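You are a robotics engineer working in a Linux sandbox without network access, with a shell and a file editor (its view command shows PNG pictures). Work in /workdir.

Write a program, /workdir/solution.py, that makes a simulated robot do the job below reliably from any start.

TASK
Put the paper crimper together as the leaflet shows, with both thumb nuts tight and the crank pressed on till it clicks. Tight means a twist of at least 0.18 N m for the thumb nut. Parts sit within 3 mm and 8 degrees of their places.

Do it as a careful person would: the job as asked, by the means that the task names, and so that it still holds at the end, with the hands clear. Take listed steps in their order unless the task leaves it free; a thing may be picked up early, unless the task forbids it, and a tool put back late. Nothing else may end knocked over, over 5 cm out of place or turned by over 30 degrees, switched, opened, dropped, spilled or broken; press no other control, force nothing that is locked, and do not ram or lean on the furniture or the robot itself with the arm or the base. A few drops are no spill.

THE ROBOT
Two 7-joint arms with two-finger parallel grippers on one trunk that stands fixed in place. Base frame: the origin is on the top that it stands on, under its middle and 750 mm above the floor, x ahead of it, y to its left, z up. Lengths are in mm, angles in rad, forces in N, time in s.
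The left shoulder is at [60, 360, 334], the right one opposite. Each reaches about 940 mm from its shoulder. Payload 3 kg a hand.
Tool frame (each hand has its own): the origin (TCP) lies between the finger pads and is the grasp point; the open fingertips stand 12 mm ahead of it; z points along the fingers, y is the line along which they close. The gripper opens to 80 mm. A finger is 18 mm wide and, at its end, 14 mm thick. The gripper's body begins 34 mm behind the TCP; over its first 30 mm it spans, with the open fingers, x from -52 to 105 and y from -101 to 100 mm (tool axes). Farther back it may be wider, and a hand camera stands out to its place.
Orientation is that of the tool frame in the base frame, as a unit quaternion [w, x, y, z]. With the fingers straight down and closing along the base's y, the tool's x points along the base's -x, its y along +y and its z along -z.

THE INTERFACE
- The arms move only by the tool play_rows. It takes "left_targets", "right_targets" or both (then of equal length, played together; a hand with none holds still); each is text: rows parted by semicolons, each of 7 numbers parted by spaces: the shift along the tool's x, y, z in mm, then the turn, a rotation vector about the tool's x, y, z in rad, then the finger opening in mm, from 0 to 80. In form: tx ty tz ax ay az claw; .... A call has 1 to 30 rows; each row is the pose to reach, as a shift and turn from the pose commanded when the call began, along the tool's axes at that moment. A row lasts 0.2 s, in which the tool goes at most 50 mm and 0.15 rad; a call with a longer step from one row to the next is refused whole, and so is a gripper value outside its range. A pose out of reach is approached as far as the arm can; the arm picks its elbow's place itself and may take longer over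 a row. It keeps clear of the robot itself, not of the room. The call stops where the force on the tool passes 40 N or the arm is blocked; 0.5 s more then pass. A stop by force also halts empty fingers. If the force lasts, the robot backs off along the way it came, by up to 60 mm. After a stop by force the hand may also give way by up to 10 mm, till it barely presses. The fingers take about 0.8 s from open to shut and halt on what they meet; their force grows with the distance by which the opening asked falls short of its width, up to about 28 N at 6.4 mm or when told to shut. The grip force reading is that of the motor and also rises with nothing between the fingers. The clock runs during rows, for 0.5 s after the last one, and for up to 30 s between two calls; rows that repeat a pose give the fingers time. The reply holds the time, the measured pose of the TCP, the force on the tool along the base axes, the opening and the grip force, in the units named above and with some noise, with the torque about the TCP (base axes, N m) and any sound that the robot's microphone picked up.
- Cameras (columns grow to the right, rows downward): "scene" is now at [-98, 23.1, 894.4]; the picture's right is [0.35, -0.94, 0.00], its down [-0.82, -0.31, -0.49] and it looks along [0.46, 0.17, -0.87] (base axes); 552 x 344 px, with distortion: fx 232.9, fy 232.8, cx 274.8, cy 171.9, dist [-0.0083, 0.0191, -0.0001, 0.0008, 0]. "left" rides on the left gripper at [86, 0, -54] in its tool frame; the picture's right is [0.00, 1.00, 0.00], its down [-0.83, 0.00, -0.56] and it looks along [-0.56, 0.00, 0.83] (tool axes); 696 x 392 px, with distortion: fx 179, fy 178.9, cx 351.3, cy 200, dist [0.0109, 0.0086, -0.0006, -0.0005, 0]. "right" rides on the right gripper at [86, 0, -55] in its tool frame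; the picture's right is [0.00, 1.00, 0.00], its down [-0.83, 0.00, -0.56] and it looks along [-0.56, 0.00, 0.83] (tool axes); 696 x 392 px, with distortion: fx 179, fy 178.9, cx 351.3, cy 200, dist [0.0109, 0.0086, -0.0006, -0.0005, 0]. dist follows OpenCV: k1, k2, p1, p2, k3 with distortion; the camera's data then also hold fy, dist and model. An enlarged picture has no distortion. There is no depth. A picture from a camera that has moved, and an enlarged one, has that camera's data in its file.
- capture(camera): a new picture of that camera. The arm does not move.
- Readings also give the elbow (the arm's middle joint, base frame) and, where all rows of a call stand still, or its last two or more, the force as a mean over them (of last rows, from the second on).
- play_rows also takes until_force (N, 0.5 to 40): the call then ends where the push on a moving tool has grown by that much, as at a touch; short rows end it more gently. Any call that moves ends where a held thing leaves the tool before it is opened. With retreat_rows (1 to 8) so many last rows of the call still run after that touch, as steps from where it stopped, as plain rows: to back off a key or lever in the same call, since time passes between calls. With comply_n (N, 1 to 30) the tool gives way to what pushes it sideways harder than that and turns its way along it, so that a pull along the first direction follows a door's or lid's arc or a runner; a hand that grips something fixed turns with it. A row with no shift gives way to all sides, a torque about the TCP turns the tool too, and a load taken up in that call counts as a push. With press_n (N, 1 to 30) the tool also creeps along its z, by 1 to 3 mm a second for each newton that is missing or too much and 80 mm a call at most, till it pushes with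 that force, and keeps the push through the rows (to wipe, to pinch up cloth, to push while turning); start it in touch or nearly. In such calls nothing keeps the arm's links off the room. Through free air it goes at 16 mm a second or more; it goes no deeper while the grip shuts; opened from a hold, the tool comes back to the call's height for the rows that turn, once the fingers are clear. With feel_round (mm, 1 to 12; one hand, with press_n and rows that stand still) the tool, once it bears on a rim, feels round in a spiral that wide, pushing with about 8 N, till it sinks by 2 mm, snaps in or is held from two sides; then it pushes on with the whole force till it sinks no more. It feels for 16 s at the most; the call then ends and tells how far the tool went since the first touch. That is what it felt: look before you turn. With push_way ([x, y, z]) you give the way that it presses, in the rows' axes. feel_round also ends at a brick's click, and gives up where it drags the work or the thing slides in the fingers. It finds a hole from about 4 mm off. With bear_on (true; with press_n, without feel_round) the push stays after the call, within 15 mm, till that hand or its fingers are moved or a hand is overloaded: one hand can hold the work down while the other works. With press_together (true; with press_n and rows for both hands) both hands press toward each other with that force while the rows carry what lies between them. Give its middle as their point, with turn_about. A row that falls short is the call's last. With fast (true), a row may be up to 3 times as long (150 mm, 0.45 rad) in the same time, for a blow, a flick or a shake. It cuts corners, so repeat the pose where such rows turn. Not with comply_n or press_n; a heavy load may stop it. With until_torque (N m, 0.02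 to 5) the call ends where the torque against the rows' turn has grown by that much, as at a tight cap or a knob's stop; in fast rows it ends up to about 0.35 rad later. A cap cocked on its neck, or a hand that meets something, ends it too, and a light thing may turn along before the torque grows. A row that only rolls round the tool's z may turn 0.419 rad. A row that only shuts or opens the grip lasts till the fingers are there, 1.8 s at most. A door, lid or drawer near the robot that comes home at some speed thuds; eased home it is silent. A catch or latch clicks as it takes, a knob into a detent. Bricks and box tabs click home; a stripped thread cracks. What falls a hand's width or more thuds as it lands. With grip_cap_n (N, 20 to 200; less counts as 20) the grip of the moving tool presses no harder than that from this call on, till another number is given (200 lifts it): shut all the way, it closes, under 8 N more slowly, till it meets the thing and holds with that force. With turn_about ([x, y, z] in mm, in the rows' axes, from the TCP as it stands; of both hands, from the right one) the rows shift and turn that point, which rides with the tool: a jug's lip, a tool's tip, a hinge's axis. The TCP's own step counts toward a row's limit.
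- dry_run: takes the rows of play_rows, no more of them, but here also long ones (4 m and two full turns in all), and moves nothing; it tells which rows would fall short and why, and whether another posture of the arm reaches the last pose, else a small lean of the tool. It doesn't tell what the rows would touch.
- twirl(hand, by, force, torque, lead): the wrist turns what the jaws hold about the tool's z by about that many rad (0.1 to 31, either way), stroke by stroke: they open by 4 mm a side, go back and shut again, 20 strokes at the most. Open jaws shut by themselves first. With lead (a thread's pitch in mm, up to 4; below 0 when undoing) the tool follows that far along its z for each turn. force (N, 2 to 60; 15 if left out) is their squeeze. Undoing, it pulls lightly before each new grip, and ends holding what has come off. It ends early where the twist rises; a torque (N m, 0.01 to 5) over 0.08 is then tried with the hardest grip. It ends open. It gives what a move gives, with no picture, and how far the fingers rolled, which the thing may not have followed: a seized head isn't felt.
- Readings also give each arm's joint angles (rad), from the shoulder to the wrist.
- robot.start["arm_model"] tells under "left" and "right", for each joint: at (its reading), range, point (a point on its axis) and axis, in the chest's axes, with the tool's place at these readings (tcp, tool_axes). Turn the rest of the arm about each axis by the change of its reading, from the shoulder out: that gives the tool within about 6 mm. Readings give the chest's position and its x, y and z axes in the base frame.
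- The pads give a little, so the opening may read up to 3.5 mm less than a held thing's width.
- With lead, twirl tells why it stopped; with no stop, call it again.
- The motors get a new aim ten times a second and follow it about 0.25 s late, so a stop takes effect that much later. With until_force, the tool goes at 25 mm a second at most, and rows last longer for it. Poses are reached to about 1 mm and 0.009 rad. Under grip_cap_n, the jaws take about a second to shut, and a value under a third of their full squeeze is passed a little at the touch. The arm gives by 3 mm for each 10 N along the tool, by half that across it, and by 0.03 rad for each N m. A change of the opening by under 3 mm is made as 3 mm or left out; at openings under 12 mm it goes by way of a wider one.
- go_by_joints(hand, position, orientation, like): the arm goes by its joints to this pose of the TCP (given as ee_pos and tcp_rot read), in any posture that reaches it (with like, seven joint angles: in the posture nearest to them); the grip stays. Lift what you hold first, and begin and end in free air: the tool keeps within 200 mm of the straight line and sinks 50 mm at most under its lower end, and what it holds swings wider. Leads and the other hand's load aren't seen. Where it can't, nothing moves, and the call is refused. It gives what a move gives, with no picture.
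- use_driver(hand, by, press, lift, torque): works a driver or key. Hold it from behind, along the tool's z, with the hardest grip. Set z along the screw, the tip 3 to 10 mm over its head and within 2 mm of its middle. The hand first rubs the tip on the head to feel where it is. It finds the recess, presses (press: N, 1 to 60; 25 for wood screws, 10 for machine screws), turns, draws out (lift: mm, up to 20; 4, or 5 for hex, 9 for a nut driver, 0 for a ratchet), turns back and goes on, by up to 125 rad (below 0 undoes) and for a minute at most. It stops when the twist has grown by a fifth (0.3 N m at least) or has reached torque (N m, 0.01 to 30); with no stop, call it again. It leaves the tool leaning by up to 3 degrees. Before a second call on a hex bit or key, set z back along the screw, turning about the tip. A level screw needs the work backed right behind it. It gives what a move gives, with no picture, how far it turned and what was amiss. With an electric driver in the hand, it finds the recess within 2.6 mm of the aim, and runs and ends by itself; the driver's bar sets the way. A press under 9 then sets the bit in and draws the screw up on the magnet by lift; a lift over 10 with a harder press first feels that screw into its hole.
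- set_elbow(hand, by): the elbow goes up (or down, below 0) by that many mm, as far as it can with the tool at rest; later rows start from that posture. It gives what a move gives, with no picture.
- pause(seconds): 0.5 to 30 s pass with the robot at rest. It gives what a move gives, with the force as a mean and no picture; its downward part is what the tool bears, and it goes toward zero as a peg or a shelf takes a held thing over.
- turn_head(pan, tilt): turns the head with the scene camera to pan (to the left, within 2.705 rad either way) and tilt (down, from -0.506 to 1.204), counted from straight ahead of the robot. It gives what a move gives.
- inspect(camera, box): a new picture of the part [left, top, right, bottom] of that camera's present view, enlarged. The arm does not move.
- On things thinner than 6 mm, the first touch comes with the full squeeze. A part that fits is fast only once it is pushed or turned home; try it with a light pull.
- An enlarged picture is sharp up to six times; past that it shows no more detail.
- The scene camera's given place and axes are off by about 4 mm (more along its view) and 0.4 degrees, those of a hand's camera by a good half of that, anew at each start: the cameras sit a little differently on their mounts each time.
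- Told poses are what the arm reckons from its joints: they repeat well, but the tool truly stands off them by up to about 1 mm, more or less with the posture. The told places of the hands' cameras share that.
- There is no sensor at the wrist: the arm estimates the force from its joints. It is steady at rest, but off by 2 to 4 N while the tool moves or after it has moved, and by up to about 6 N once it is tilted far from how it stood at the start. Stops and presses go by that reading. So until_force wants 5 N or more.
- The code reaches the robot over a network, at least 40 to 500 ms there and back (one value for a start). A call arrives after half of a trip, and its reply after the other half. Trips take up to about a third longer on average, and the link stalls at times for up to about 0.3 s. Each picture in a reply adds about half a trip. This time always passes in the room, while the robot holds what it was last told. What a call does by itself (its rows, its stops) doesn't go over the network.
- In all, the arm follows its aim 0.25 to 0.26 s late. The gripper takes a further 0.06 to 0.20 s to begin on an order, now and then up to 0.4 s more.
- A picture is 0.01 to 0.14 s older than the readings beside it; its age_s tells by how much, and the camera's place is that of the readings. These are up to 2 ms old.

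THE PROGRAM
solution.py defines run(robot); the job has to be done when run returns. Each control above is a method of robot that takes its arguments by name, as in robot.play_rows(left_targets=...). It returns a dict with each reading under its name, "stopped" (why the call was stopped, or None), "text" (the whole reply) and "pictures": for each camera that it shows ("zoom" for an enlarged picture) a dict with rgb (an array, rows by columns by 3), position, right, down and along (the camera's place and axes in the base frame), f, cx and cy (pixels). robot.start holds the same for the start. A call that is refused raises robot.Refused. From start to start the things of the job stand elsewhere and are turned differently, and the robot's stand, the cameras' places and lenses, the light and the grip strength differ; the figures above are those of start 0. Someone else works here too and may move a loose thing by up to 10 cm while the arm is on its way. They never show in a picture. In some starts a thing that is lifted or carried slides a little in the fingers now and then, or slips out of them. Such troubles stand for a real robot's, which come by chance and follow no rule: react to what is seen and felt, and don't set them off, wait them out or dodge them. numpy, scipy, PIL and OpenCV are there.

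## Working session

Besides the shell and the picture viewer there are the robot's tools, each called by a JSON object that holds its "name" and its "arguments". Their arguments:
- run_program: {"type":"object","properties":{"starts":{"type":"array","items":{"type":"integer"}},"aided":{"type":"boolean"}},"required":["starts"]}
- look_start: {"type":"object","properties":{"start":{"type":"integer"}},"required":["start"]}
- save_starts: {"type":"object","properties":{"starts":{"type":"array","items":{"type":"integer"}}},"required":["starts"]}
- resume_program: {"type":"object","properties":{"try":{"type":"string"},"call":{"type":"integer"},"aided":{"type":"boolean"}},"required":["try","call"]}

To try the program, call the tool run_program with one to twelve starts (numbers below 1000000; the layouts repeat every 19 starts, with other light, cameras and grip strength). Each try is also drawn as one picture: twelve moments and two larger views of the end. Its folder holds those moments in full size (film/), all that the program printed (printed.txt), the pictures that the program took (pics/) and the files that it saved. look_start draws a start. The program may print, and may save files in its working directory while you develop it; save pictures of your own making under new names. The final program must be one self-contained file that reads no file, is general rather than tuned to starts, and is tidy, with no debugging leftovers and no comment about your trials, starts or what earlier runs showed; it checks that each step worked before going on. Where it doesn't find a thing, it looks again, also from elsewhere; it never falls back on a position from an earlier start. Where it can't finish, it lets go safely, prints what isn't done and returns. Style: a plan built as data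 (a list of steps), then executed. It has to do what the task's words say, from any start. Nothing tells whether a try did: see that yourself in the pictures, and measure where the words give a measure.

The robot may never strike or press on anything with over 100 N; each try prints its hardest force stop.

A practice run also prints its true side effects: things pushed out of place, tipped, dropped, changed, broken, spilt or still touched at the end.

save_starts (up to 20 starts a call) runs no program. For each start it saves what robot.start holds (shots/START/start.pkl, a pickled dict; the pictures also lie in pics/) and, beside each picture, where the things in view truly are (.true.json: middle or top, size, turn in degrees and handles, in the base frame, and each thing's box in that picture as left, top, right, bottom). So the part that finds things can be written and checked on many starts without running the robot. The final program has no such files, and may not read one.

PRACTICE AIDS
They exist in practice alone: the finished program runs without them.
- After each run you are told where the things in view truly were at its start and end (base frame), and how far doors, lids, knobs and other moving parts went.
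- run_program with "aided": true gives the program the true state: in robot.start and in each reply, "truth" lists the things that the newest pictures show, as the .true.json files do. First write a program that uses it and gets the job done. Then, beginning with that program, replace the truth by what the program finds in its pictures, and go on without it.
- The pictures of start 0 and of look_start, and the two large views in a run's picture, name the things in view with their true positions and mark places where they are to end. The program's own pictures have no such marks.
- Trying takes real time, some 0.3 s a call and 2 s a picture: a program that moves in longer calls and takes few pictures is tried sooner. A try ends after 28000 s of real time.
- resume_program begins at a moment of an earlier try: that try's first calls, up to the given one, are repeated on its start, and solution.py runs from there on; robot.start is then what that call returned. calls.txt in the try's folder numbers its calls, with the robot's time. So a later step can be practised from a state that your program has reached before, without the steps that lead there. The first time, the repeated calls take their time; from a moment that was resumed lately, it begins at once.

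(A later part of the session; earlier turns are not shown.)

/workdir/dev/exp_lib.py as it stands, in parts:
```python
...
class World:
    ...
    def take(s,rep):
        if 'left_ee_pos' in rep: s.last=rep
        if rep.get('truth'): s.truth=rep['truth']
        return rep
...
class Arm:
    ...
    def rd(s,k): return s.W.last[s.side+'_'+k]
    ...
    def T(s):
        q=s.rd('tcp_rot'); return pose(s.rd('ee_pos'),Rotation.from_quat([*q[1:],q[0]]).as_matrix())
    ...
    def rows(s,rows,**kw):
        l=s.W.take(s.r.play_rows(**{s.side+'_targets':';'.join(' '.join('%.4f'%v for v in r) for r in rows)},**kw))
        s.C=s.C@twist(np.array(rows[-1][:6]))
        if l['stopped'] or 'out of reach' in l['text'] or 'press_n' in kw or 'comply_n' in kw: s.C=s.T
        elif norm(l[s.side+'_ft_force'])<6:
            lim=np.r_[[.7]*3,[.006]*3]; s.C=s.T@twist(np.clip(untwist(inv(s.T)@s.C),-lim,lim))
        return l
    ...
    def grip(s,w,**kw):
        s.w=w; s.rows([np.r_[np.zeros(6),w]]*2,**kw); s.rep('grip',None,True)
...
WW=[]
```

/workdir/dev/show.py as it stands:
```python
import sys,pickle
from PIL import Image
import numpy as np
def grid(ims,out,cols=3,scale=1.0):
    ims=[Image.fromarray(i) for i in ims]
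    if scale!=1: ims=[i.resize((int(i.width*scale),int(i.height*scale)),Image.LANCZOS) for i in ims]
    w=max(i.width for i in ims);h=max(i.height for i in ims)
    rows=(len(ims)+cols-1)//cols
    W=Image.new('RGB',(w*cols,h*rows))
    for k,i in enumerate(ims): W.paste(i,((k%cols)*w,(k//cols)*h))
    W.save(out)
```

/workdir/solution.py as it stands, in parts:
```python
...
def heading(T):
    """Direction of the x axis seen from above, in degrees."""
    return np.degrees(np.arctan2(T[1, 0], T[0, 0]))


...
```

```bash
cd /workdir; cat dev/exp_lib.py; echo ------; cat dev/exp3.py; echo ------; cat dev/exp6.py; echo -----; cat dev/env.py
```

```text
import pickle, time
np.set_printoptions(precision=2,suppress=True,linewidth=220)
CAMERA = pose([86,0,-54.5],Rotation.from_matrix(np.c_[[0,1,0],[-.8267,0,-.5626],[-.5626,0,.8267]]).as_matrix())
class World:
    def __init__(s,robot):
        s.r=robot; s.last=robot.start; s.truth=[]; s.log=[]; s.take(robot.start)
    def take(s,rep):
        if 'left_ee_pos' in rep: s.last=rep
        if rep.get('truth'): s.truth=rep['truth']
        return rep
    def true(s,name,k=0): return [t for t in s.truth if t['name']==name][k]
    def tell(s,*names,near=80):
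        print('   TRUE',[(t['name'],t['centre'],t.get('yaw'),t.get('tilt'),t.get('now')) for t in s.truth if any(n in t["name"] for n in names) and t["centre"][1]>-200])
class Arm:
    def __init__(s,W,side):
        s.W=W;s.r=W.r;s.side=side;s.w=80;s.chain=Chain(W.r.start,side);s.eye=np.eye(4); s.verbose=False; s.C=s.T
        s.lens=W.r.start['pictures'][side]
    def rd(s,k): return s.W.last[s.side+'_'+k]
    @property
    def T(s):
        q=s.rd('tcp_rot'); return pose(s.rd('ee_pos'),Rotation.from_quat([*q[1:],q[0]]).as_matrix())
    def rep(s,what,G=None,force=False):
        l=s.W.last
        notes=[x for x in l['text'].split('\n') if not x.startswith(('left_','right_','chest','clock','head','left joints','right joints'))]; notes=[x[:300] for x in notes if not x.startswith(('stops so far','stopped'))]
        if s.verbose or force or notes or l['stopped']:
            e='' if G is None else 'err %s %s'%(s.T[:3,3]-G[:3,3],np.degrees(untwist(s.T@inv(G))[3:]))
            print(s.side[0],what,s.T[:3,3],e,'F',s.rd('ft_force'),'T',s.rd('torque'),'w',s.rd('width'),s.rd('gripper_force'),'t',l['clock'],(l['stopped'] or '')[:110],notes or '')
    def rows(s,rows,**kw):
        l=s.W.take(s.r.play_rows(**{s.side+'_targets':';'.join(' '.join('%.4f'%v for v in r) for r in rows)},**kw))
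        s.C=s.C@twist(np.array(rows[-1][:6]))
        if l['stopped'] or 'out of reach' in l['text'] or 'press_n' in kw or 'comply_n' in kw: s.C=s.T
        elif norm(l[s.side+'_ft_force'])<6:
            lim=np.r_[[.7]*3,[.006]*3]; s.C=s.T@twist(np.clip(untwist(inv(s.T)@s.C),-lim,lim))
        return l
    def move(s,G=None,w=None,step=45,hold=0,say=False,**kw):
        G=s.C if G is None else G
        s.w=s.w if w is None else w
        while True:
            v=untwist(inv(s.C)@G)
            n=max(1,int(np.ceil(max(norm(v[:3])/step,norm(v[3:])/0.14)))); m=min(n,30-hold)
            rows=[np.r_[v*k/n,s.w] for k in range(1,m+1)]; rows+=[rows[-1]]*hold
            l=s.rows(rows,**kw); s.rep('move',G,say)
            if l['stopped'] or m==n or 'out of reach' in l['text']: return l
    def fine(s,G):
        s.go(G,q=s.rd('joint angles'),say=True)
    def park(s):
        s.move(pose([300,s.T[1,3]*.5,350],s.C[:3,:3])) if s.T[2,3]<340 else None
        s.go(q=[-.9,-.6,0,2.42,0,1.32,0]); s.go(q=[-2.3,-.6,0,2.42,0,1.32,0])
    def unpark(s): s.go(q=[-.6,-.6,0,2.42,0,1.32,0])
    def grip(s,w,**kw):
        s.w=w; s.rows([np.r_[np.zeros(6),w]]*2,**kw); s.rep('grip',None,True)
    def ik(s,G):
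        sg=-1 if s.side=='left' else 1
        az=np.arctan2(G[1,3]+sg*360,G[0,3]-60)*sg
        seeds=np.array([[az,0,0,2.2,a,1,b] for a in (0,-1.5,1.5) for b in(-2.6,-.8,1)])
        q,m=s.chain.solve(np.tile(G,(9,1,1)),seeds)
        b=(np.minimum(m,.5)-.05*np.abs(q[:,2])-.03*np.abs(q[:,4])).argmax()
        return q[b],m[b]
    def go(s,G=None,q=None,say=False):
        if q is None: q,m=s.ik(G)
        if G is None: G=s.chain.forward(np.array([q],float))[0][0]
        x=Rotation.from_matrix(G[:3,:3]).as_quat()
        s.W.take(s.r.go_by_joints(hand=s.side,position=G[:3,3].tolist(),orientation=[float(v) for v in (x[3],*x[:3])],like=[float(v) for v in q]))
        s.rep('go',G,say); s.C=G.copy()
    def look(s,X,margin=6,tag=''):
        d=carry(inv(s.T@CAMERA),X); uv=s.lens['f']*d[:,:2]/np.maximum(d[:,2:],10)+[s.lens['cx'],s.lens['cy']]
        m=margin*s.lens['f']/d[:,2].mean(); lo,hi=uv.min(0)-m,uv.max(0)+m
        size=np.array([696,392]); h=size/2*np.clip(((hi-lo)/size).max(),1/6,1); c=np.clip((lo+hi)/2,h,size-h)
        r=s.W.take(s.r.inspect(camera=s.side,box=[int(round(v)) for v in (*(c-h),*(c+h))]))
        z=r['pictures']['zoom']; v=View(z,s.eye); v.screens=[(finger_shape(s.rd('width')),s.T)]
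        s.W.log.append(dict(z,tag=tag,side=s.side,tool=s.T,width=s.rd('width'),eye=s.eye,truth=r.get('truth')))
        return v
def show(T): return '%s lean %.2f yaw %.2f'%(T[:3,3],lean(T),heading(T))
def draw(view,items,around=()):
    img=view.rgb.copy()
    for (shape,T),col in zip(items,[(0,255,0),(0,255,255),(255,0,255),(255,255,0)]*9):
        for u in view.seen(shape,T,around)[1]: cv2.circle(img,tuple(int(round(v*16)) for v in u),12,col,-1,cv2.LINE_AA,4)
    return img
_n=[0]
def save(name,view,items,around=()):
    _n[0]+=1; cv2.imwrite('o%03d_%s.png'%(_n[0],name.replace(' ','_')),draw(view,items,around)[:,:,::-1])
def truepose(t,shape):
    return pose(t['centre'])@turn('z',t['yaw'])@pose(-shape.middle*[0,0,1])
def calibrate(a,B,around=(),extra=False):
    y0=heading(B)%180-(180 if a.side=='left' else 0); sg=1 if a.side=='right' else -1
    vs=[]
    for dy,pitch in ((0,0),(-90*sg,0),(-150*sg,0))+(((-90*sg,35),(-90*sg,-15)) if extra else ()):
        G=downward(B[:3,3]+[0,0,25],y0+dy,pitch)@shift(z=-100)
        a.move(G,w=70); vs.append(a.look(carry(B,SHAPES['base'].skin),4,'base'))
    fv=[a.look(carry(a.T,finger_shape(70).edges[:,:3]),6,'pads')]
    a.eye,B=fit_mount(vs[:3],B,around,fv)
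    print('eye',a.side,untwist(a.eye)*[1,1,1,100,100,100],'base',show(B),'support',[round(support([v],SHAPES['base'],B),2) for v in vs[:3]],support(fv,*fv[0].screens[0]))
    for v in vs:
        v.pose=v.told@a.eye; print('   single',show(fit([v],SHAPES['base'],B,[3,3,3,2,2,2])))
    save('pads',fv[0],[fv[0].screens[0]])
    return B

def run(robot):
    try: main(robot)
    finally: pickle.dump(WW[0].log,open('log.pkl','wb'))
WW=[]
------
def main(robot):
    W=World(robot); WW.append(W); L=Arm(W,'left');R=Arm(W,'right')
    for a in (L,R): a.move(pose([*a.T[:2,3],345],a.T[:3,:3]))
    L.park(); R.go(q=[-.3,-.6,0,2.42,0,1.32,0])
    W.take(robot.capture(camera='scene')); TR=W.truth
    def tr(n,k=0): return [t for t in TR if t['name']==n][k]
    B=truepose(tr('crimper base'),SHAPES['base']); B[2,3]=0
    R.go(downward(B[:3,3]+[0,0,250],heading(B)%180))
    B=calibrate(R,B)
    yb=heading(B)%180
    placed=[]
    def pick(a,name,P,yaw,z,w,d=50,hov=115):
        S=SHAPES[name]
        a.move(downward(P[:3,3]+[0,0,hov],yaw+d),w=w); v1=a.look(carry(P,S.skin),10,name)
        a.move(downward(P[:3,3]+[0,0,hov],yaw)); v2=a.look(carry(P,S.skin),10,name)
        P=fit([v1,v2],S,P,[5,5,.3,.5,.5,10]); print(name,show(P),support([v1,v2],S,P))
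        if 'roller' in name: yaw=yaw+wrap(heading(P)+90+TOOTH/2-yaw,TOOTH)
        if 'bridge' in name: yaw=yaw+wrap(heading(P)-yaw,180)
        a.move(downward(P[:3,3]+[0,0,z+25],yaw)); G=downward(P[:3,3]+[0,0,z],yaw); a.move(G,step=15,say=True)
        a.grip(0); H=inv(a.T)@P
        a.move(shift(z=120)@G)
        return H
    def held(a,name,H):
        S=SHAPES[name]
        v=a.look(carry(a.T@H,S.skin),6,'held'); P2=fit([v],S,a.T@H,[1,1,.3,.3,.3,3]); H2=inv(a.T)@P2
        print('held',H[:3,3],H2[:3,3],show(P2),support([v],S,P2)); save('held',v,[(S,P2)])
        return H2
    def rebase(a,B,extra=()):
        vb=a.look(carry(B,SHAPES['base'].skin),4,'base'); B=fit([vb],SHAPES['base'],B,[3,3,.1,.1,.1,2],placed+list(extra)); print('base',show(B))
        save('base',vb,[(SHAPES['base'],B)]+placed,placed+list(extra)); return B
    for name,px,yaw in(('idler roller',-PIN_X,110),('drive roller',PIN_X,80)):
        S=SHAPES[name]
        H=pick(R,name,truepose(tr(name),S),yaw,34,64,d=-30)
        R.move(downward(carry(B,[px,0,PLATE_TOP+110]),yb),say=True)
        H2=held(R,name,H); B=rebase(R,B,[(S,R.T@H2)])
        seat=B@shift(px,0,PLATE_TOP+.6)
        yawp=heading(downward([0,0,0],yb)@H2)
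        if not placed: yawp+=wrap(heading(B)-yawp,TOOTH)
        if placed:
            ph=heading(placed[0][1])-heading(B); want=heading(B)+TOOTH/2-ph
            yawp+=wrap(want-yawp,TOOTH)
        def tool(h,dx=0): return pose(seat[:3,3]+[dx,0,h])@turn('z',yawp)@inv(H2)
        if not placed:
            for dx in (2.0,1.3):
                R.move(tool(23,dx)); R.fine(tool(23,dx)); print('dx',dx)
                R.move(tool(13,dx),step=1,until_force=6,say=True)
                R.move(shift(z=10)@R.C)
                B=rebase(R,B,[(S,R.T@H2)]); seat=B@shift(px,0,PLATE_TOP+.6)
        else:
            R.move(tool(39)); R.fine(tool(39)); R.move(tool(30),step=1.5,until_force=6,say=True)
        R.move(tool(22),say=True)
        R.move(tool(-2),step=1.5,until_force=6,say=True)
        print('   at height',(R.T@H2)[2,3]-seat[2,3]); P=R.T@H2
        R.grip(60); R.move(shift(z=70)@R.C)
        v=R.look(carry(P,S.skin),10,name); P=fit([v],S,P,[2,2,2,3,3,10]); print('placed',show(inv(B)@P),support([v],S,P)); W.tell('base','roller')
        placed.append((S,P))
    R.park(); L.unpark(); L.go(downward(B[:3,3]+[0,0,250],yb-180))
    B=calibrate(L,B,placed)
    for k,px in enumerate((-POST_X,POST_X)):
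        name='sleeve'; S=SHAPES[name]
        H=pick(L,name,truepose(tr('spacer sleeve',1-k),S),-80,33,34,d=30)
        L.move(downward(carry(B,[px,0,POST_TOP+60]),yb-180),say=True)
        H2=held(L,name,H); B=rebase(L,B,[(S,L.T@H2)])
        seat=B@shift(px,0,PLATE_TOP); yawp=heading(downward([0,0,0],yb-180)@H2)
        def tool(h,dx=0): return pose(seat[:3,3]+[dx,0,h])@turn('z',yawp)@inv(H2)
        L.move(tool(63)); L.fine(tool(63))
        L.move(tool(50),step=1.5,until_force=9,say=True)
        L.move(shift(z=-52)@L.C,step=4,until_force=9,comply_n=4,say=True)
        print('   at height',(L.T@H2)[2,3]-seat[2,3]); P=L.T@H2
        L.grip(32); L.move(shift(z=80)@L.C)
        v=L.look(carry(P,S.skin),10,name); P=fit([v],S,P,[2,2,2,3,3,.1],placed); print('placed',show(inv(B)@P),support([v],S,P,placed)); W.tell('base','sleeve')
        placed.append((S,P))
    L.park(); R.unpark(); R.go(downward(B[:3,3]+[0,0,250],yb))
    name='bridge'; S=SHAPES[name]
    H=pick(R,name,truepose(tr('bridge plate'),S),90,14.5,44,d=-50)
    R.move(downward(carry(B,[0,0,POST_TOP+50]),yb),say=True)
    H2=held(R,name,H); B=rebase(R,B,[(S,R.T@H2)])
    seat=B@shift(0,0,PLATE_TOP+39); yawp=heading(B)+wrap(heading(R.T@H2)-heading(B)+90,180)*0+(0 if abs(wrap(heading(R.T@H2)-heading(B)))<90 else 180)
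    def tool(h,dx=0): return pose(seat[:3,3]+[dx,0,h])@turn('z',yawp)@inv(H2)
    R.move(tool(28)); R.fine(tool(28))
    R.move(tool(-2),step=1.2,until_force=6,say=True)
    print('   at height',(R.T@H2)[2,3]-seat[2,3]); P=R.T@H2
    R.grip(44); R.move(shift(z=70)@R.C)
    v=R.look(carry(P,S.skin),10,name); P=fit([v],S,P,[2,2,2,3,3,3],placed); print('placed',show(inv(B)@P),support([v],S,P,placed)); W.tell('base','bridge','roller')
    save('bridge',v,[(S,P)],placed)
    placed.append((S,P))
    R.park(); L.unpark(); L.go(downward(B[:3,3]+[0,0,250],yb-180))
    for k,px in enumerate((-POST_X,POST_X)):
        name='thumb nut'; S=SHAPES[name]
        H=pick(L,name,truepose(tr('thumb nut',k),S),-80,17,44,d=30,hov=100)
        L.move(downward(carry(B,[px,0,POST_TOP+50]),yb-180),say=True)
        H2=held(L,name,H); B=rebase(L,B,[(S,L.T@H2)])
        seat=B@shift(px,0,POST_TOP); yawp=heading(downward([0,0,0],yb-180)@H2)
        def tool(h,dx=0): return pose(seat[:3,3]+[dx,0,h])@turn('z',yawp)@inv(H2)
        L.move(tool(4)); L.move(tool(4),say=True)
        pickle.dump(dict(start=robot.start,B=B,H=H2,eyes=(L.eye,R.eye),placed=[p[1] for p in placed],C=L.C,TR=TR),open('state.pkl','wb')); return
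------
def main(robot):
    st=pickle.load(open('/workdir/runs/014_start4/state.pkl','rb'))
    now=robot.start
    W=World(robot); WW.append(W)
    class Fake: start=st['start']
    W.r=Fake; L=Arm(W,'left'); W.r=robot; L.r=robot; L.eye=st['eyes'][0]; L.w=0; L.C=st['C']
    B=st['B']; H=st['H']; S=SHAPES['thumb nut']
    def see(tag):
        v=L.look(carry(L.T@H,S.skin),12,tag); save(tag,v,[]); W.tell('base','nut'); print('   q7',L.rd('joint angles')[6],[x for x in W.last['text'].split('\n') if 'allow' in x])
    L.C=L.T; L.w=39.5; H=shift(z=18.2)@turn('y',180); yaw=-91.5
    def twirl(**kw):
        l=W.take(robot.twirl(hand='left',lead=1.25,**kw)); L.C=L.T; L.rep('twirl',None,True); print('   ',l['stopped']); W.take(robot.capture(camera='left')); W.tell('nut','base'); return l
    for k in range(2):
        if twirl(by=31,force=25,torque=.24)['stopped']: break
    L.move(shift(z=40)@L.C); L.move(downward([276,-250,120],yaw),w=44); L.move(downward([276,-250,22.6],yaw),say=True); L.grip(0); L.move(shift(z=100)@L.C)
    post=np.array([302.2,-33.1,0])
    L.move(downward(post+[1.2,1.2,120],yaw+150)); L.move(downward(post+[1.2,1.2,95],yaw+150),say=True)
    L.rows([np.r_[np.zeros(6),0]]*2,press_n=8,feel_round=3); L.rep('feel',None,True); print(W.last['stopped']); W.take(robot.capture(camera='left')); W.tell('nut','base')
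    for k in range(3):
        L.rows([np.r_[0,0,1.25*.4*j/6.283,0,0,.4*j,0] for j in range(1,14)],until_torque=.1,**({'press_n':4} if k==0 else {})); L.rep('roll',None,True)
        L.grip(36); L.rows([np.r_[0,0,0,0,0,-.4*j,36] for j in range(1,14)]); L.rep('back',None,True); L.grip(0)
        W.take(robot.capture(camera='left')); W.tell('nut','base')
-----
import pickle,sys,glob,time
for f in sorted(glob.glob('/workdir/src/[1-5]*.py')): exec(open(f).read())
from show import grid
np.set_printoptions(precision=2,suppress=True,linewidth=200)
def show(T): return '%s lean %.2f yaw %.2f'%(T[:3,3],lean(T),heading(T))
def draw(view,items,around=()):
    img=view.rgb.copy()
    for (shape,T),col in zip(items,[(0,255,0),(0,255,255),(255,0,255),(255,255,0)]*9):
        for u in view.seen(shape,T,around)[1]: cv2.circle(img,tuple(int(round(v*16)) for v in u),14,col,-1,cv2.LINE_AA,4)
    return img
```

```bash
cd /workdir; cat dev/mosaic.py dev/show.py dev/exp4.py; cat runs/018_start4/printed.txt | cut -c1-600 | head -40; ls runs/018_start4 runs/018_start4/film
```

```text
import pickle,sys,numpy as np,cv2
exec(open('src/10_geometry.py').read());exec(open('src/20_shapes.py').read());exec(open('src/30_vision.py').read())
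from show import grid
D=pickle.load(open('dev/survey.pkl','rb'))
ims=[]
for s in map(int,sys.argv[1:]):
    vs=[View(z,np.eye(4)) for z in D[s]['tiles']]
    X,Y=np.meshgrid(np.arange(520,90,-1.),np.arange(480,-420,-1.),indexing='ij'); P=np.stack([X,Y,X*0+10],-1)
    out=np.zeros(X.shape+(3,),np.uint8); best=np.full(X.shape,1e9)
    for v in vs:
        px=v.project(P); d=np.abs((px-v.size/2)/v.size).max(-1); m=(d<best)&(d<.5); out[m]=sample(v.rgb,px)[m]; best[m]=d[m]
    cv2.putText(out,str(s),(5,25),0,1,(255,0,0),2); ims.append(out)
grid(ims,'dev/m1.png',2,1)
import sys,pickle
from PIL import Image
import numpy as np
def grid(ims,out,cols=3,scale=1.0):
    ims=[Image.fromarray(i) for i in ims]
    if scale!=1: ims=[i.resize((int(i.width*scale),int(i.height*scale)),Image.LANCZOS) for i in ims]
    w=max(i.width for i in ims);h=max(i.height for i in ims)
    rows=(len(ims)+cols-1)//cols
    W=Image.new('RGB',(w*cols,h*rows))
    for k,i in enumerate(ims): W.paste(i,((k%cols)*w,(k//cols)*h))
    W.save(out)
def main(robot):
    W=World(robot); WW.append(W); L=Arm(W,'left');R=Arm(W,'right')
    for a in (L,R): a.move(pose([*a.T[:2,3],345],a.T[:3,:3]))
    L.park();R.park()
    W.take(robot.turn_head(pan=0.0,tilt=1.15))
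    cam=W.take(robot.capture(camera='scene'))['pictures']['scene']; T=W.truth
    W.log.append(dict(cam,tag='full',truth=T))
    A=np.c_[cam['right'],cam['down'],cam['along']]
    size=np.array(cam['rgb'].shape[1::-1]); h=size/2*cam['f']/1230
    for x in (200,380):
        for y in (320,30,-260):
            d=(np.array([x,y,0])-cam['position'])@A; c=cam['f']*d[:2]/d[2]+[cam['cx'],cam['cy']]
            z=W.take(robot.inspect(camera='scene',box=[int(round(v)) for v in (*(c-h),*(c+h))]))
            W.log.append(dict(z['pictures']['zoom'],tag='tile',truth=z.get('truth')))
l twirl [302.4 107.4  80. ]  F [-0.5, 1.8, 1.9] T [0.01, -0.21, -0.01] w 25.5 20.9 t 334.4 the force on the tool passed its limit at 40 N (the readings are from after the stop); the commanded pose is n ['fingers rolled: 12.584', 'strokes: 5']
    the force on the tool passed its limit at 40 N (the readings are from after the stop); the commanded pose is now the measured one
   TRUE [('crimper base', [302.0, 42.0, 38.0], -90.0, 0, None), ('thumb nut', [302.0, 106.0, 71.0], -22.0, 0, None)]
l move [ 276.8 -249.3   22.3] err [ 0.8  0.7 -0.3] [-0.   -0.16  0.2 ] F [0.6, -0.3, -0.1] T [-0.03, 0.02, 0.08] w 43.8 0.1 t 342.6  
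l grip [ 276.7 -249.2   22.3]  F [0.4, -0.5, 0.1] T [-0.01, 0.02, 0.08] w 25.5 34.9 t 344.0  
l move [303.  -32.   94.3] err [-0.4 -0.1 -0.7] [0.1  0.06 0.32] F [-1.9, 0.8, 0.2] T [-0.07, -0.26, 0.08] w 25.5 34.6 t 350.4  
l feel [303.8 -38.7  79.1]  F [-0.1, 0.7, 2.4] T [-0.07, 0.03, 0.06] w 25.5 35.3 t 359.5 stopped in row 2 (left hand): it sank and bears again, or is held from two sides; the commanded pose is now th ['the left tool went since the first touch: [0.6, -5.9, -8.4]']
stopped in row 2 (left hand): it sank and bears again, or is held from two sides; the commanded pose is now the measured one
   TRUE [('crimper base', [302.0, 43.0, 38.0], -90.0, 0, None), ('thumb nut', [302.0, 107.0, 71.0], -22.0, 0, None), ('thumb nut', [304.0, -39.0, 70.0], 126.0, 1, None)]
l roll [301.2 -39.   79. ]  F [-0.8, 1.6, 2.8] T [-0.2, -0.11, 0.07] w 25.5 34.8 t 361.2 stopped in row 3 (left hand): the torque grew by the amount asked; the commanded pose is now the measured one 
l grip [301.2 -39.   79. ]  F [-0.7, 1.3, 2.0] T [-0.22, -0.11, 0.06] w 36.4 0.0 t 362.6  
l back [301.  -39.7  79. ]  F [2.9, 0.3, 1.0] T [-0.09, 0.34, 0.03] w 36.4 0.1 t 364.4  ["left hand out of reach, approached as far as the arm can: row 5 (row 5: the arm would meet the robot's body; short by 0.0 mm and 0.314 rad)"]
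l grip [301.  -39.7  78.9]  F [3.0, 0.5, 1.0] T [-0.11, 0.35, 0.03] w 0.0 24.9 t 365.8  
   TRUE [('crimper base', [307.0, 42.0, 38.0], -85.0, 0, None), ('thumb nut', [302.0, 106.0, 71.0], -18.0, 0, None), ('thumb nut', [304.0, -73.0, 10.0], 111.0, 37, None)]
l roll [301.4 -39.9  78.3]  F [0.6, 2.1, -0.9] T [-0.28, 0.09, 0.08] w 0.0 24.4 t 369.5  
l grip [300.6 -42.5  78.7]  F [-0.6, -6.9, -0.5] T [-0.1, 0.13, 0.04] w 35.0 0.0 t 370.9  
l back [301.  -39.5  78.5]  F [0.1, 1.1, -0.6] T [-0.04, -0.01, 0.01] w 36.0 0.0 t 374.1  
l grip [301.  -39.6  78.4]  F [0.1, 1.3, -0.8] T [-0.07, 0.0, 0.02] w 0.0 27.2 t 375.6  
   TRUE [('crimper base', [291.0, 54.0, 38.0], -98.0, 0, None), ('thumb nut', [299.0, 118.0, 71.0], -30.0, 0, None), ('thumb nut', [304.0, -73.0, 10.0], 111.0, 37, None)]
l roll [301.2 -39.5  76.9]  F [2.6, 0.1, -0.5] T [-0.07, 0.25, 0.07] w 0.0 27.3 t 378.9  
l grip [301.2 -39.6  76.9]  F [2.3, 0.3, -0.7] T [-0.12, 0.2, 0.08] w 36.0 0.0 t 380.3  
l back [300.6 -39.9  77. ]  F [0.4, 0.1, 1.6] T [0.01, 0.11, 0.08] w 36.0 0.0 t 383.5  
l grip [300.7 -39.9  76.8]  F [0.3, 0.6, 1.3] T [-0.03, 0.07, 0.08] w 0.0 27.3 t 384.9  
   TRUE [('crimper base', [290.0, 54.0, 38.0], -99.0, 0, None), ('thumb nut', [299.0, 117.0, 71.0], -31.0, 0, None), ('thumb nut', [304.0, -73.0, 10.0], 111.0, 37, None)]
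runs/018_start4:
calls.txt
film
film.png
log.pkl
pics
printed.txt
solution.py

runs/018_start4/film:
00_190s.png
01_200s.png
02_200s.png
03_211s.png
04_223s.png
05_284s.png
06_284s.png
07_334s.png
08_359s.png
09_379s.png
10_379s.png
11_385s.png
```

View /workdir/start0/pics/000_scene.png

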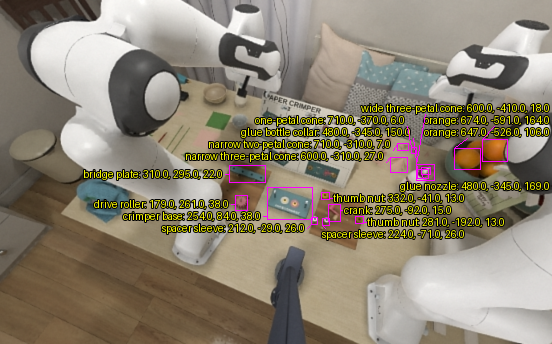

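```bash
cd /workdir; python dev/mosaic.py 0 2 8 9 13 16 2>&1 | tail -3; cat runs/018_start4/calls.txt | tail -25
```

```text
187 334.5 s capture
188 336.0 s play_rows
189 341.4 s play_rows
190 342.6 s play_rows
191 344.0 s play_rows
192 345.2 s play_rows
193 349.6 s play_rows
194 350.4 s play_rows
195 359.5 s play_rows
196 359.6 s capture
197 361.2 s play_rows
198 362.6 s play_rows
199 364.4 s play_rows
200 365.8 s play_rows
201 365.9 s capture
202 369.5 s play_rows
203 370.9 s play_rows
204 374.1 s play_rows
205 375.6 s play_rows
206 375.6 s capture
207 378.9 s play_rows
208 380.3 s play_rows
209 383.5 s play_rows
210 384.9 s play_rows
211 385.0 s capture
```

View /workdir/dev/m1.png

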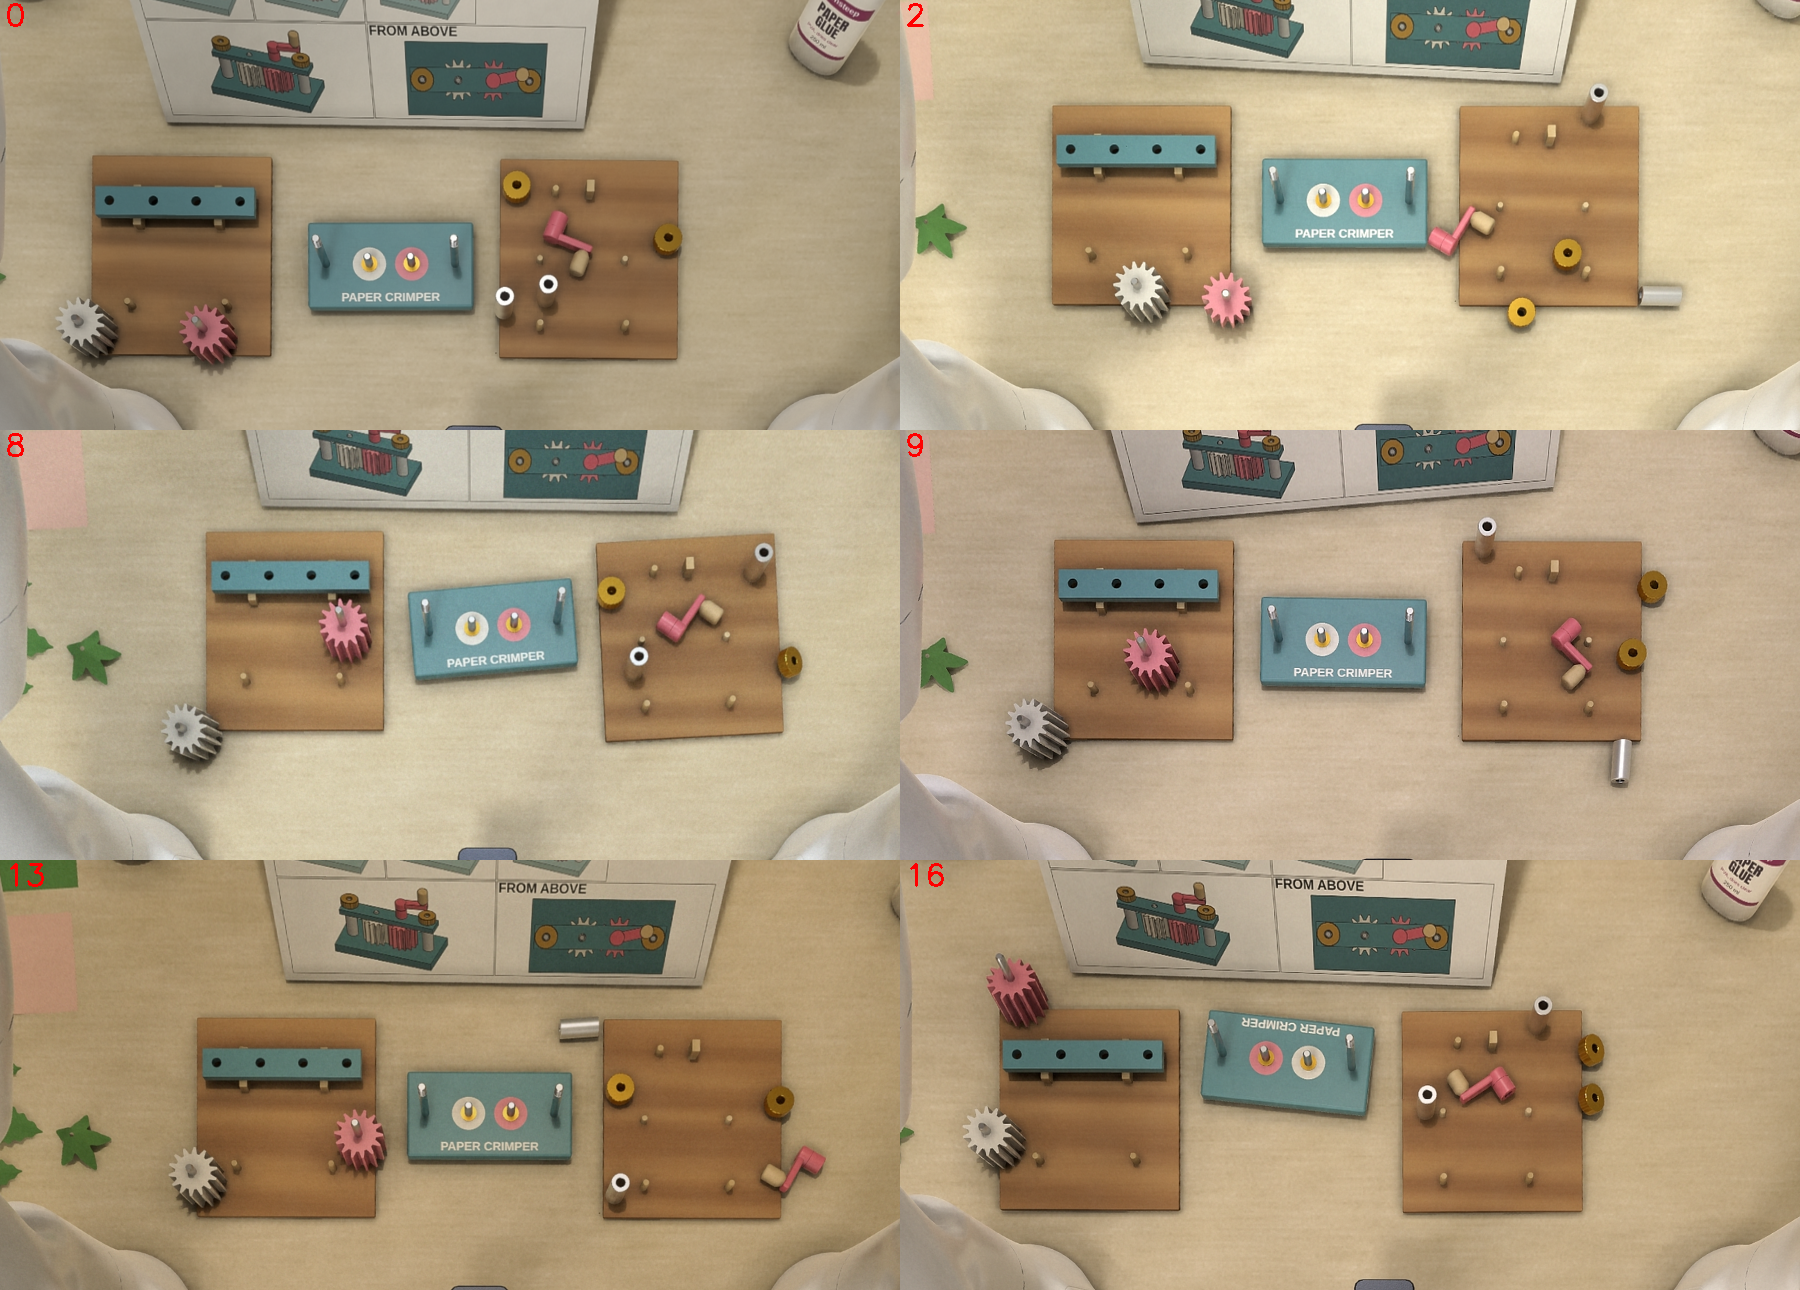

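```bash
cd /workdir; python - <<'E'
import sys; sys.path.insert(0,'dev')
from show import grid
from PIL import Image
import numpy as np,glob
fs=sorted(glob.glob('runs/018_start4/film/*.png'))[5:9]
ims=[np.array(Image.open(f).convert('RGB')) for f in fs]; print([i.shape for i in ims])
grid(ims,'dev/m1.png',2,1)
E
cat runs/017_start4/printed.txt | cut -c1-330 | tail -32; sed -n 146,188p runs/018_start4/calls.txt | tr '\n' ';'
```

```text
[(400, 640, 3), (400, 640, 3), (400, 640, 3), (400, 640, 3)]
l move [ 215.5 -156.5   22.6] err [-0.5  0.5 -0.1] [-0.   -0.32 -0.12] F [1.3, 0.4, 1.1] T [0.09, 0.08, 0.09] w 26.6 34.3 t 195.6  
l grip [ 215.6 -156.4   22.5]  F [1.1, 0.3, 1.5] T [0.07, 0.02, 0.02] w 39.5 0.1 t 196.8  
l grip [ 216.1 -159.2   22.3]  F [1.3, 1.3, 0.8] T [-0.05, 0.07, -0.02] w 26.6 34.8 t 198.8  
l move [308.9  97.1  96.1] err [0.4 0.3 0.1] [-0.08  0.24 -0.28] F [1.7, 1.1, 0.3] T [-0.23, 0.02, -0.04] w 26.6 34.6 t 202.2  
l move [308.5  97.1  91.5] err [ 0.   0.3 11.5] [-0.08  0.24 -0.28] F [1.7, 0.8, 0.7] T [-0.1, -0.01, -0.03] w 26.6 34.8 t 204.5 stopped in row 9 (left hand): the force on the tool changed by as much as was asked; the commanded pose now li 
   TRUE [('thumb nut', [308.0, 98.0, 82.0], 145.0, 0, None)]
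l move [307.3  96.9  96.2] err [-0.5  0.1  0.2] [-0.   -0.32  0.29] F [0.1, 1.2, 0.8] T [-0.11, -0.05, -0.07] w 26.6 35.2 t 206.3  
l move [308.   96.7  91.4] err [ 0.2 -0.1 11.4] [-0.   -0.32  0.29] F [-0.8, 2.3, 4.8] T [-0.12, 0.09, -0.01] w 26.6 34.8 t 209.0 stopped in row 11 (left hand): the force on the tool changed by as much as was asked; the commanded pose now l 
   TRUE [('thumb nut', [308.0, 97.0, 82.0], 145.0, 0, None)]
l move [306.8  96.6  96.7] err [-0.4 -0.2  0.7] [-0.08  0.24 -0.12] F [0.2, 1.7, -0.8] T [-0.11, -0.05, -0.04] w 26.6 35.1 t 210.7  
l move [306.7  96.7  91.4] err [-0.5 -0.1 11.4] [-0.08  0.24 -0.12] F [0.6, 1.2, 0.0] T [-0.12, -0.04, 0.05] w 26.6 35.3 t 213.2 stopped in row 9 (left hand): the force on the tool changed by as much as was asked; the commanded pose now li 
   TRUE [('thumb nut', [307.0, 97.0, 82.0], 145.0, 0, None)]
l move [307.   96.8  96.3] err [0.5 0.  0.3] [-0.   -0.32  0.37] F [-0.5, 1.3, 0.6] T [-0.14, -0.08, -0.03] w 26.6 35.1 t 214.9  
l move [306.5  96.8  91.4] err [ 0.   0.  11.4] [-0.   -0.32  0.37] F [0.0, 1.6, 1.2] T [-0.14, -0.05, 0.02] w 26.6 35.0 t 217.4 stopped in row 9 (left hand): the force on the tool changed by as much as was asked; the commanded pose now li 
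   TRUE [('thumb nut', [307.0, 97.0, 82.0], 145.0, 0, None)]
l move [306.9  97.2  95.8] err [ 0.4  0.4 -0.2] [ 0.4   0.22 -0.5 ] F [0.5, 0.5, -0.2] T [-0.04, -0.04, 0.03] w 26.6 35.1 t 222.8  
l move [306.6  96.7  87.1] err [ 0.1 -0.1  3.1] [ 0.27  0.12 -0.03] F [0.8, 0.7, 1.5] T [-0.14, 0.02, -0.01] w 25.9 35.3 t 225.6 stopped in row 11 (left hand): the force on the tool changed by as much as was asked; the commanded pose now l 
   TRUE [('crimper base', [304.0, 32.0, 38.0], -92.0, 0, None), ('thumb nut', [306.0, 96.0, 77.0], -60.0, 0, None)]
   q7 1.862 ["left joints allow a turn about the tool's z of: [5.585, -0.175]"]
l roll [306.7  95.2  86.5]  F [-2.4, -6.2, 2.3] T [0.03, -0.02, -0.06] w 25.5 35.1 t 227.6  
   TRUE [('thumb nut', [306.0, 96.0, 77.0], -153.0, 0, None)]
l roll [304.9  95.1  86.3]  F [-7.1, -6.0, 10.7] T [0.24, 0.05, -0.03] w 25.5 34.8 t 229.6  
   TRUE [('thumb nut', [306.0, 96.0, 77.0], 110.0, 0, None)]
l roll [305.4  97.1  85.8]  F [-1.5, -0.8, 1.0] T [0.05, -0.05, -0.02] w 25.5 34.7 t 231.5  
   TRUE [('thumb nut', [306.0, 96.0, 76.0], 13.0, 0, None)]
l move [305.4  97.1  85.8] err [ 0.  0. -3.] [-0. -0. -0.] F [-2.4, -0.4, 2.4] T [0.02, 0.04, -0.05] w 25.5 35.0 t 233.4 stopped in row 6 (left hand): the force on the tool changed by as much as was asked; the commanded pose now li 
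   TRUE [('crimper base', [304.0, 32.0, 38.0], -92.0, 0, None), ('thumb nut', [306.0, 96.0, 76.0], 13.0, 0, None)]
   q7 -3.163 ["left joints allow a turn about the tool's z of: [0.524, -5.236]"]
l move [305.4  97.1  85.8] err [0. 0. 1.] [-0. -0. -0.] F [-4.6, 1.0, 8.1] T [0.02, 0.11, -0.03] w 25.5 34.4 t 234.5  
l twirl [305.9  96.   83.5]  F [1.9, 0.2, 1.6] T [0.05, 0.23, -0.06] w 39.5 0.0 t 284.2  ['fingers rolled: 12.601', 'strokes: 5']
   TRUE [('crimper base', [304.0, 32.0, 38.0], -92.0, 0, None), ('thumb nut', [306.0, 96.0, 74.0], 11.0, 0, None)]
   q7 -3.112 []
146 189.7 s play_rows;147 190.6 s play_rows;148 191.4 s play_rows;149 193.4 s play_rows;150 194.4 s play_rows;151 195.6 s play_rows;152 196.8 s play_rows;153 197.6 s play_rows;154 198.8 s play_rows;155 200.0 s play_rows;156 202.2 s play_rows;157 204.5 s play_rows;158 204.6 s capture;159 205.4 s play_rows;160 206.3 s play_rows;161 209.0 s play_rows;162 209.1 s capture;163 209.9 s play_rows;164 210.7 s play_rows;165 213.2 s play_rows;166 213.3 s capture;167 214.1 s play_rows;168 214.9 s play_rows;169 217.4 s play_rows;170 217.5 s capture;171 218.3 s play_rows;172 222.8 s play_rows;173 225.6 s play_rows;174 225.7 s inspect;175 227.6 s play_rows;176 227.7 s capture;177 229.6 s play_rows;178 229.7 s capture;179 231.5 s play_rows;180 231.6 s capture;181 233.4 s play_rows;182 233.6 s inspect;183 234.5 s play_rows;184 284.2 s twirl;185 284.2 s inspect;186 334.4 s twirl;187 334.5 s capture;188 336.0 s play_rows;
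```

View /workdir/dev/m1.png

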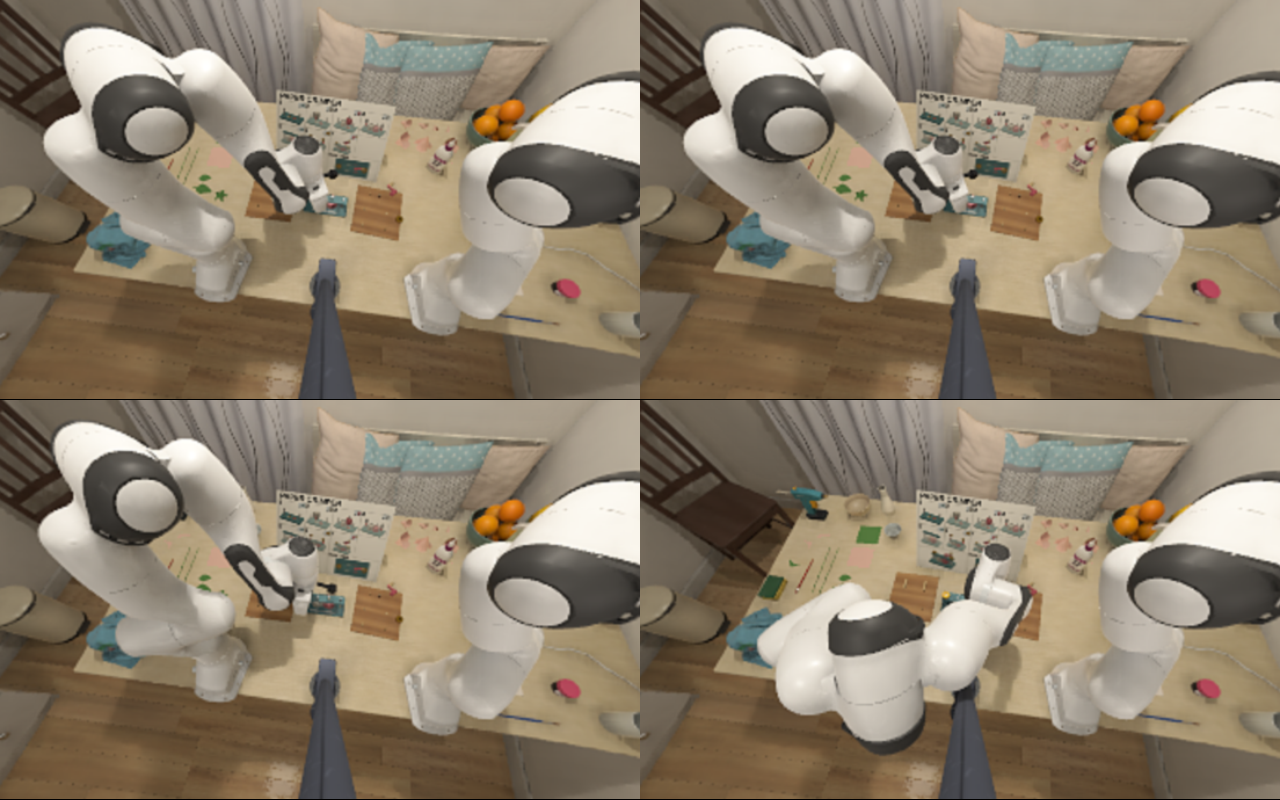

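```bash
cd /workdir; cat > dev/exp7.py <<'E'
def main(robot):
    st=pickle.load(open('/workdir/runs/014_start4/state.pkl','rb'))
    W=World(robot); WW.append(W)
    class Fake: start=st['start']
    W.r=Fake; L=Arm(W,'left'); W.r=robot; L.r=robot; L.eye=st['eyes'][0]
    print(L.chain.low,L.chain.high)
    L.C=L.T; L.w=39.5
    def see():
        W.take(robot.capture(camera='left')); print('      ',[(t['name'][-4:],t['centre'],t['yaw']) for t in W.truth if t['name'] in('thumb nut','crimper base') and t['centre'][1]>-100],'q',np.array(L.rd('joint angles')))
    def say(w):
        l=W.last; print(w,L.T[:3,3],'%.1f'%heading(L.T),'F',L.rd('ft_force'),'T',L.rd('torque'),'w',L.rd('width'),L.rd('gripper_force'),'t',l['clock'],(l['stopped'] or '')[:60],[x[:150] for x in l['text'].split('\n') if 'reach' in x or 'sound' in x.lower() or 'heard' in x])
    z=np.zeros(6)
    def back(a):
        n=int(np.ceil(a/.41)); L.rows([np.r_[z,36]]+[np.r_[0,0,0,0,0,-a*j/n,36] for j in range(1,n+1)]+[np.r_[0,0,0,0,0,-a,36],np.r_[0,0,0,0,0,-a,0]]); say('back')
    def fwd(a,rate=.41,hold=0,**kw):
        n=int(np.ceil(a/rate)); r=[np.r_[0,0,1.25*a*j/n/6.283,0,0,a*j/n,0] for j in range(1,n+1)]; L.rows(r+[r[-1]]*hold,**kw); say('fwd')
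    for k in range(2):
        back(4.4); fwd(4.4,until_torque=.1); see()
    back(4.4)
    t0=None
    for k in range(20):
        fwd(.22,rate=.06,hold=3)
        tz=L.rd('torque')[2]; t0=tz if t0 is None else t0
        if abs(tz-t0)>.08 or k%5==0: see()
        if abs(tz-t0)>.3: break
    L.grip(36); see(); say('open')
E
cat src/10* src/20* src/30* src/50* dev/exp_lib.py dev/exp7.py > solution.py
```

```text
(no output)
```

{"name": "resume_program", "arguments": {"try": "017_start4", "call": 185, "aided": true}}

```text
start 4: the program ran to its end; ended at 343 s after 40 calls; force stops 0; side effects: none; picture: runs/019_start4/film.png
truly, at the start (base frame, mm): crimper base middle [304.0, 32.0, 38.0], turned -92.0 degrees; idler roller middle [230.0, 265.0, 30.0], turned 146.0 degrees; drive roller middle [251.0, 166.0, 38.0], turned -84.0 degrees; spacer sleeve middle [336.0, -244.0, 26.0], turned 3.0 degrees; spacer sleeve middle [355.0, -99.0, 26.0], turned -11.0 degrees; bridge plate middle [360.0, 245.0, 22.0], turned -90.0 degrees; thumb nut middle [216.0, -157.0, 13.0], turned 156.0 degrees; thumb nut middle [276.0, -250.0, 13.0], turned -19.0 degrees; crank middle [406.0, -224.0, 12.0], turned 45.0 degrees; glue nozzle middle [530.0, -395.0, 169.0], turned to 120.0 degrees (shut 0.0, open 120.0); glue bottle collar middle [530.0, -395.0, 150.0], turned -128.0 degrees; crimper leaflet middle [539.0, 44.0, 133.0], turned -93.0 degrees; glue bottle middle [530.0, -395.0, 78.0], turned -128.0 degrees; narrow three-petal cone middle [650.0, -360.0, 27.0], its own corners [[624.0, -332.0, 2.0], [638.0, -398.0, 2.0], [675.0, -388.0, 2.0], [680.0, -333.0, 1.0]], 67% lying open; flattened three-petal cone middle [650.0, -260.0, 12.0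], its own corners [[642.0, -239.0, 1.0], [615.0, -288.0, 0.0], [701.0, -304.0, 5.0], [647.0, -239.0, 3.0]], 64% lying open; wide three-petal cone middle [650.0, -460.0, 18.0], its own corners [[614.0, -426.0, 16.0], [622.0, -500.0, 9.0], [641.0, -500.0, 30.0], [675.0, -454.0, 3.0]], 52% lying open
truly, at the end (base frame, mm): crimper base middle [304.0, 34.0, 38.0], turned -91.0 degrees; idler roller middle [305.0, 54.0, 41.0], turned 114.0 degrees; drive roller middle [303.0, 13.0, 49.0], turned -53.0 degrees; spacer sleeve middle [305.0, 97.0, 36.0], turned -23.0 degrees; bridge plate middle [304.0, 34.0, 59.0], turned -91.0 degrees; thumb nut middle [306.0, 98.0, 73.0], turned 30.0 degrees; thumb nut middle [276.0, -250.0, 13.0], turned -19.0 degrees; crank middle [406.0, -224.0, 12.0], turned 45.0 degrees; roller board middle [315.0, 245.0, 11.0], turned -90.0 degrees; crimper leaflet middle [539.0, 44.0, 133.0], turned -93.0 degrees; fittings board middle [302.0, -169.0, 12.0], turned -95.0 degrees; glue dish middle [610.0, 395.0, 18.0], turned -90.0 degrees
truly, parts that move: glue nozzle turns from 0 (shut) to 120 (open) degrees: 120 at the start, 120 to 120 on the way, 120 at the end
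 w 25.2 35.5 t 312.1  []
fwd [306.1  96.2  83.7] -156.8 F [-0.8, 0.4, 2.5] T [-0.1, -0.22, 0.07] w 25.2 35.1 t 314.2  []
       [('base', [304.0, 32.0, 38.0], -92.0), (' nut', [306.0, 96.0, 73.0], -179.0)] q [ 2.48  0.8  -1.38  2.72  1.34  0.81  0.34]
fwd [306.2  96.2  83.7] -169.6 F [-0.1, 0.1, 1.3] T [0.05, -0.07, -0.04] w 25.2 35.2 t 317.1  []
fwd [306.1  96.1  83.7] 178.1 F [-0.1, -0.6, -0.6] T [0.04, -0.16, 0.06] w 25.2 35.3 t 319.1  []
       [('base', [304.0, 32.0, 38.0], -92.0), (' nut', [306.0, 96.0, 73.0], 156.0)] q [ 2.46  0.75 -1.37  2.72  1.31  0.77 -0.09]
fwd [306.3  95.9  83.3] 165.3 F [0.1, -0.7, -1.3] T [0.06, 0.03, 0.06] w 25.2 34.9 t 321.4  []
       [('base', [304.0, 32.0, 38.0], -92.0), (' nut', [306.0, 96.0, 73.0], 143.0)] q [ 2.46  0.73 -1.36  2.72  1.3   0.74 -0.3 ]
fwd [306.3  95.8  83.3] 152.5 F [1.9, -1.0, -0.8] T [0.01, 0.09, 0.09] w 25.2 35.2 t 323.6  []
       [('base', [304.0, 32.0, 38.0], -92.0), (' nut', [306.0, 96.0, 73.0], 130.0)] q [ 2.44  0.69 -1.36  2.72  1.27  0.71 -0.52]
fwd [306.1  95.8  83.2] 140.0 F [0.2, -0.2, -1.9] T [-0.12, -0.05, -0.06] w 25.2 34.6 t 325.7  []
fwd [305.4  95.7  83.6] 127.3 F [0.1, -0.8, -3.8] T [0.03, -0.02, 0.06] w 25.2 34.9 t 328.5  []
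       [('base', [304.0, 32.0, 38.0], -91.0), (' nut', [305.0, 96.0, 73.0], 105.0)] q [ 2.43  0.64 -1.35  2.73  1.23  0.66 -0.93]
fwd [305.9  96.2  83.3] 115.0 F [2.1, 0.1, -0.7] T [-0.06, 0.13, -0.02] w 25.2 34.9 t 330.7  []
fwd [305.6  96.1  83.8] 102.3 F [0.8, -0.1, -2.1] T [0.03, -0.02, 0.03] w 25.2 34.9 t 332.7  []
       [('base', [304.0, 33.0, 38.0], -91.0), (' nut', [306.0, 97.0, 73.0], 80.0)] q [ 2.41  0.57 -1.33  2.74  1.17  0.6  -1.34]
fwd [305.5  96.5  83.6] 89.8 F [-1.5, -1.3, -3.4] T [0.1, -0.15, -0.04] w 25.2 35.0 t 334.9  []
fwd [305.9  96.8  83.4] 77.0 F [-1.5, 2.1, -2.7] T [-0.21, -0.09, 0.1] w 25.2 34.7 t 336.9  []
       [('base', [304.0, 33.0, 38.0], -92.0), (' nut', [306.0, 97.0, 73.0], 55.0)] q [ 2.37  0.48 -1.31  2.75  1.09  0.53 -1.74]
fwd [305.3  96.9  83.4] 64.5 F [0.3, -1.9, -1.7] T [0.05, -0.18, -0.05] w 25.2 35.0 t 339.1  []
fwd [305.3  97.   83.7] 52.0 F [-0.6, -0.2, -1.5] T [-0.02, -0.19, 0.0] w 25.2 34.9 t 341.1  []
l grip [305.6  96.   83.6]  F [-0.9, -0.5, 2.2] T [0.09, -0.22, -0.02] w 36.4 0.0 t 343.0  
       [('base', [304.0, 34.0, 38.0], -91.0), (' nut', [306.0, 98.0, 73.0], 30.0)] q [ 2.33  0.41 -1.28  2.76  1.    0.47 -2.12]
open [305.6  96.   83.6] 52.0 F [-0.9, -0.5, 2.2] T [0.09, -0.22, -0.02] w 36.4 0.0 t 343.0  []
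```

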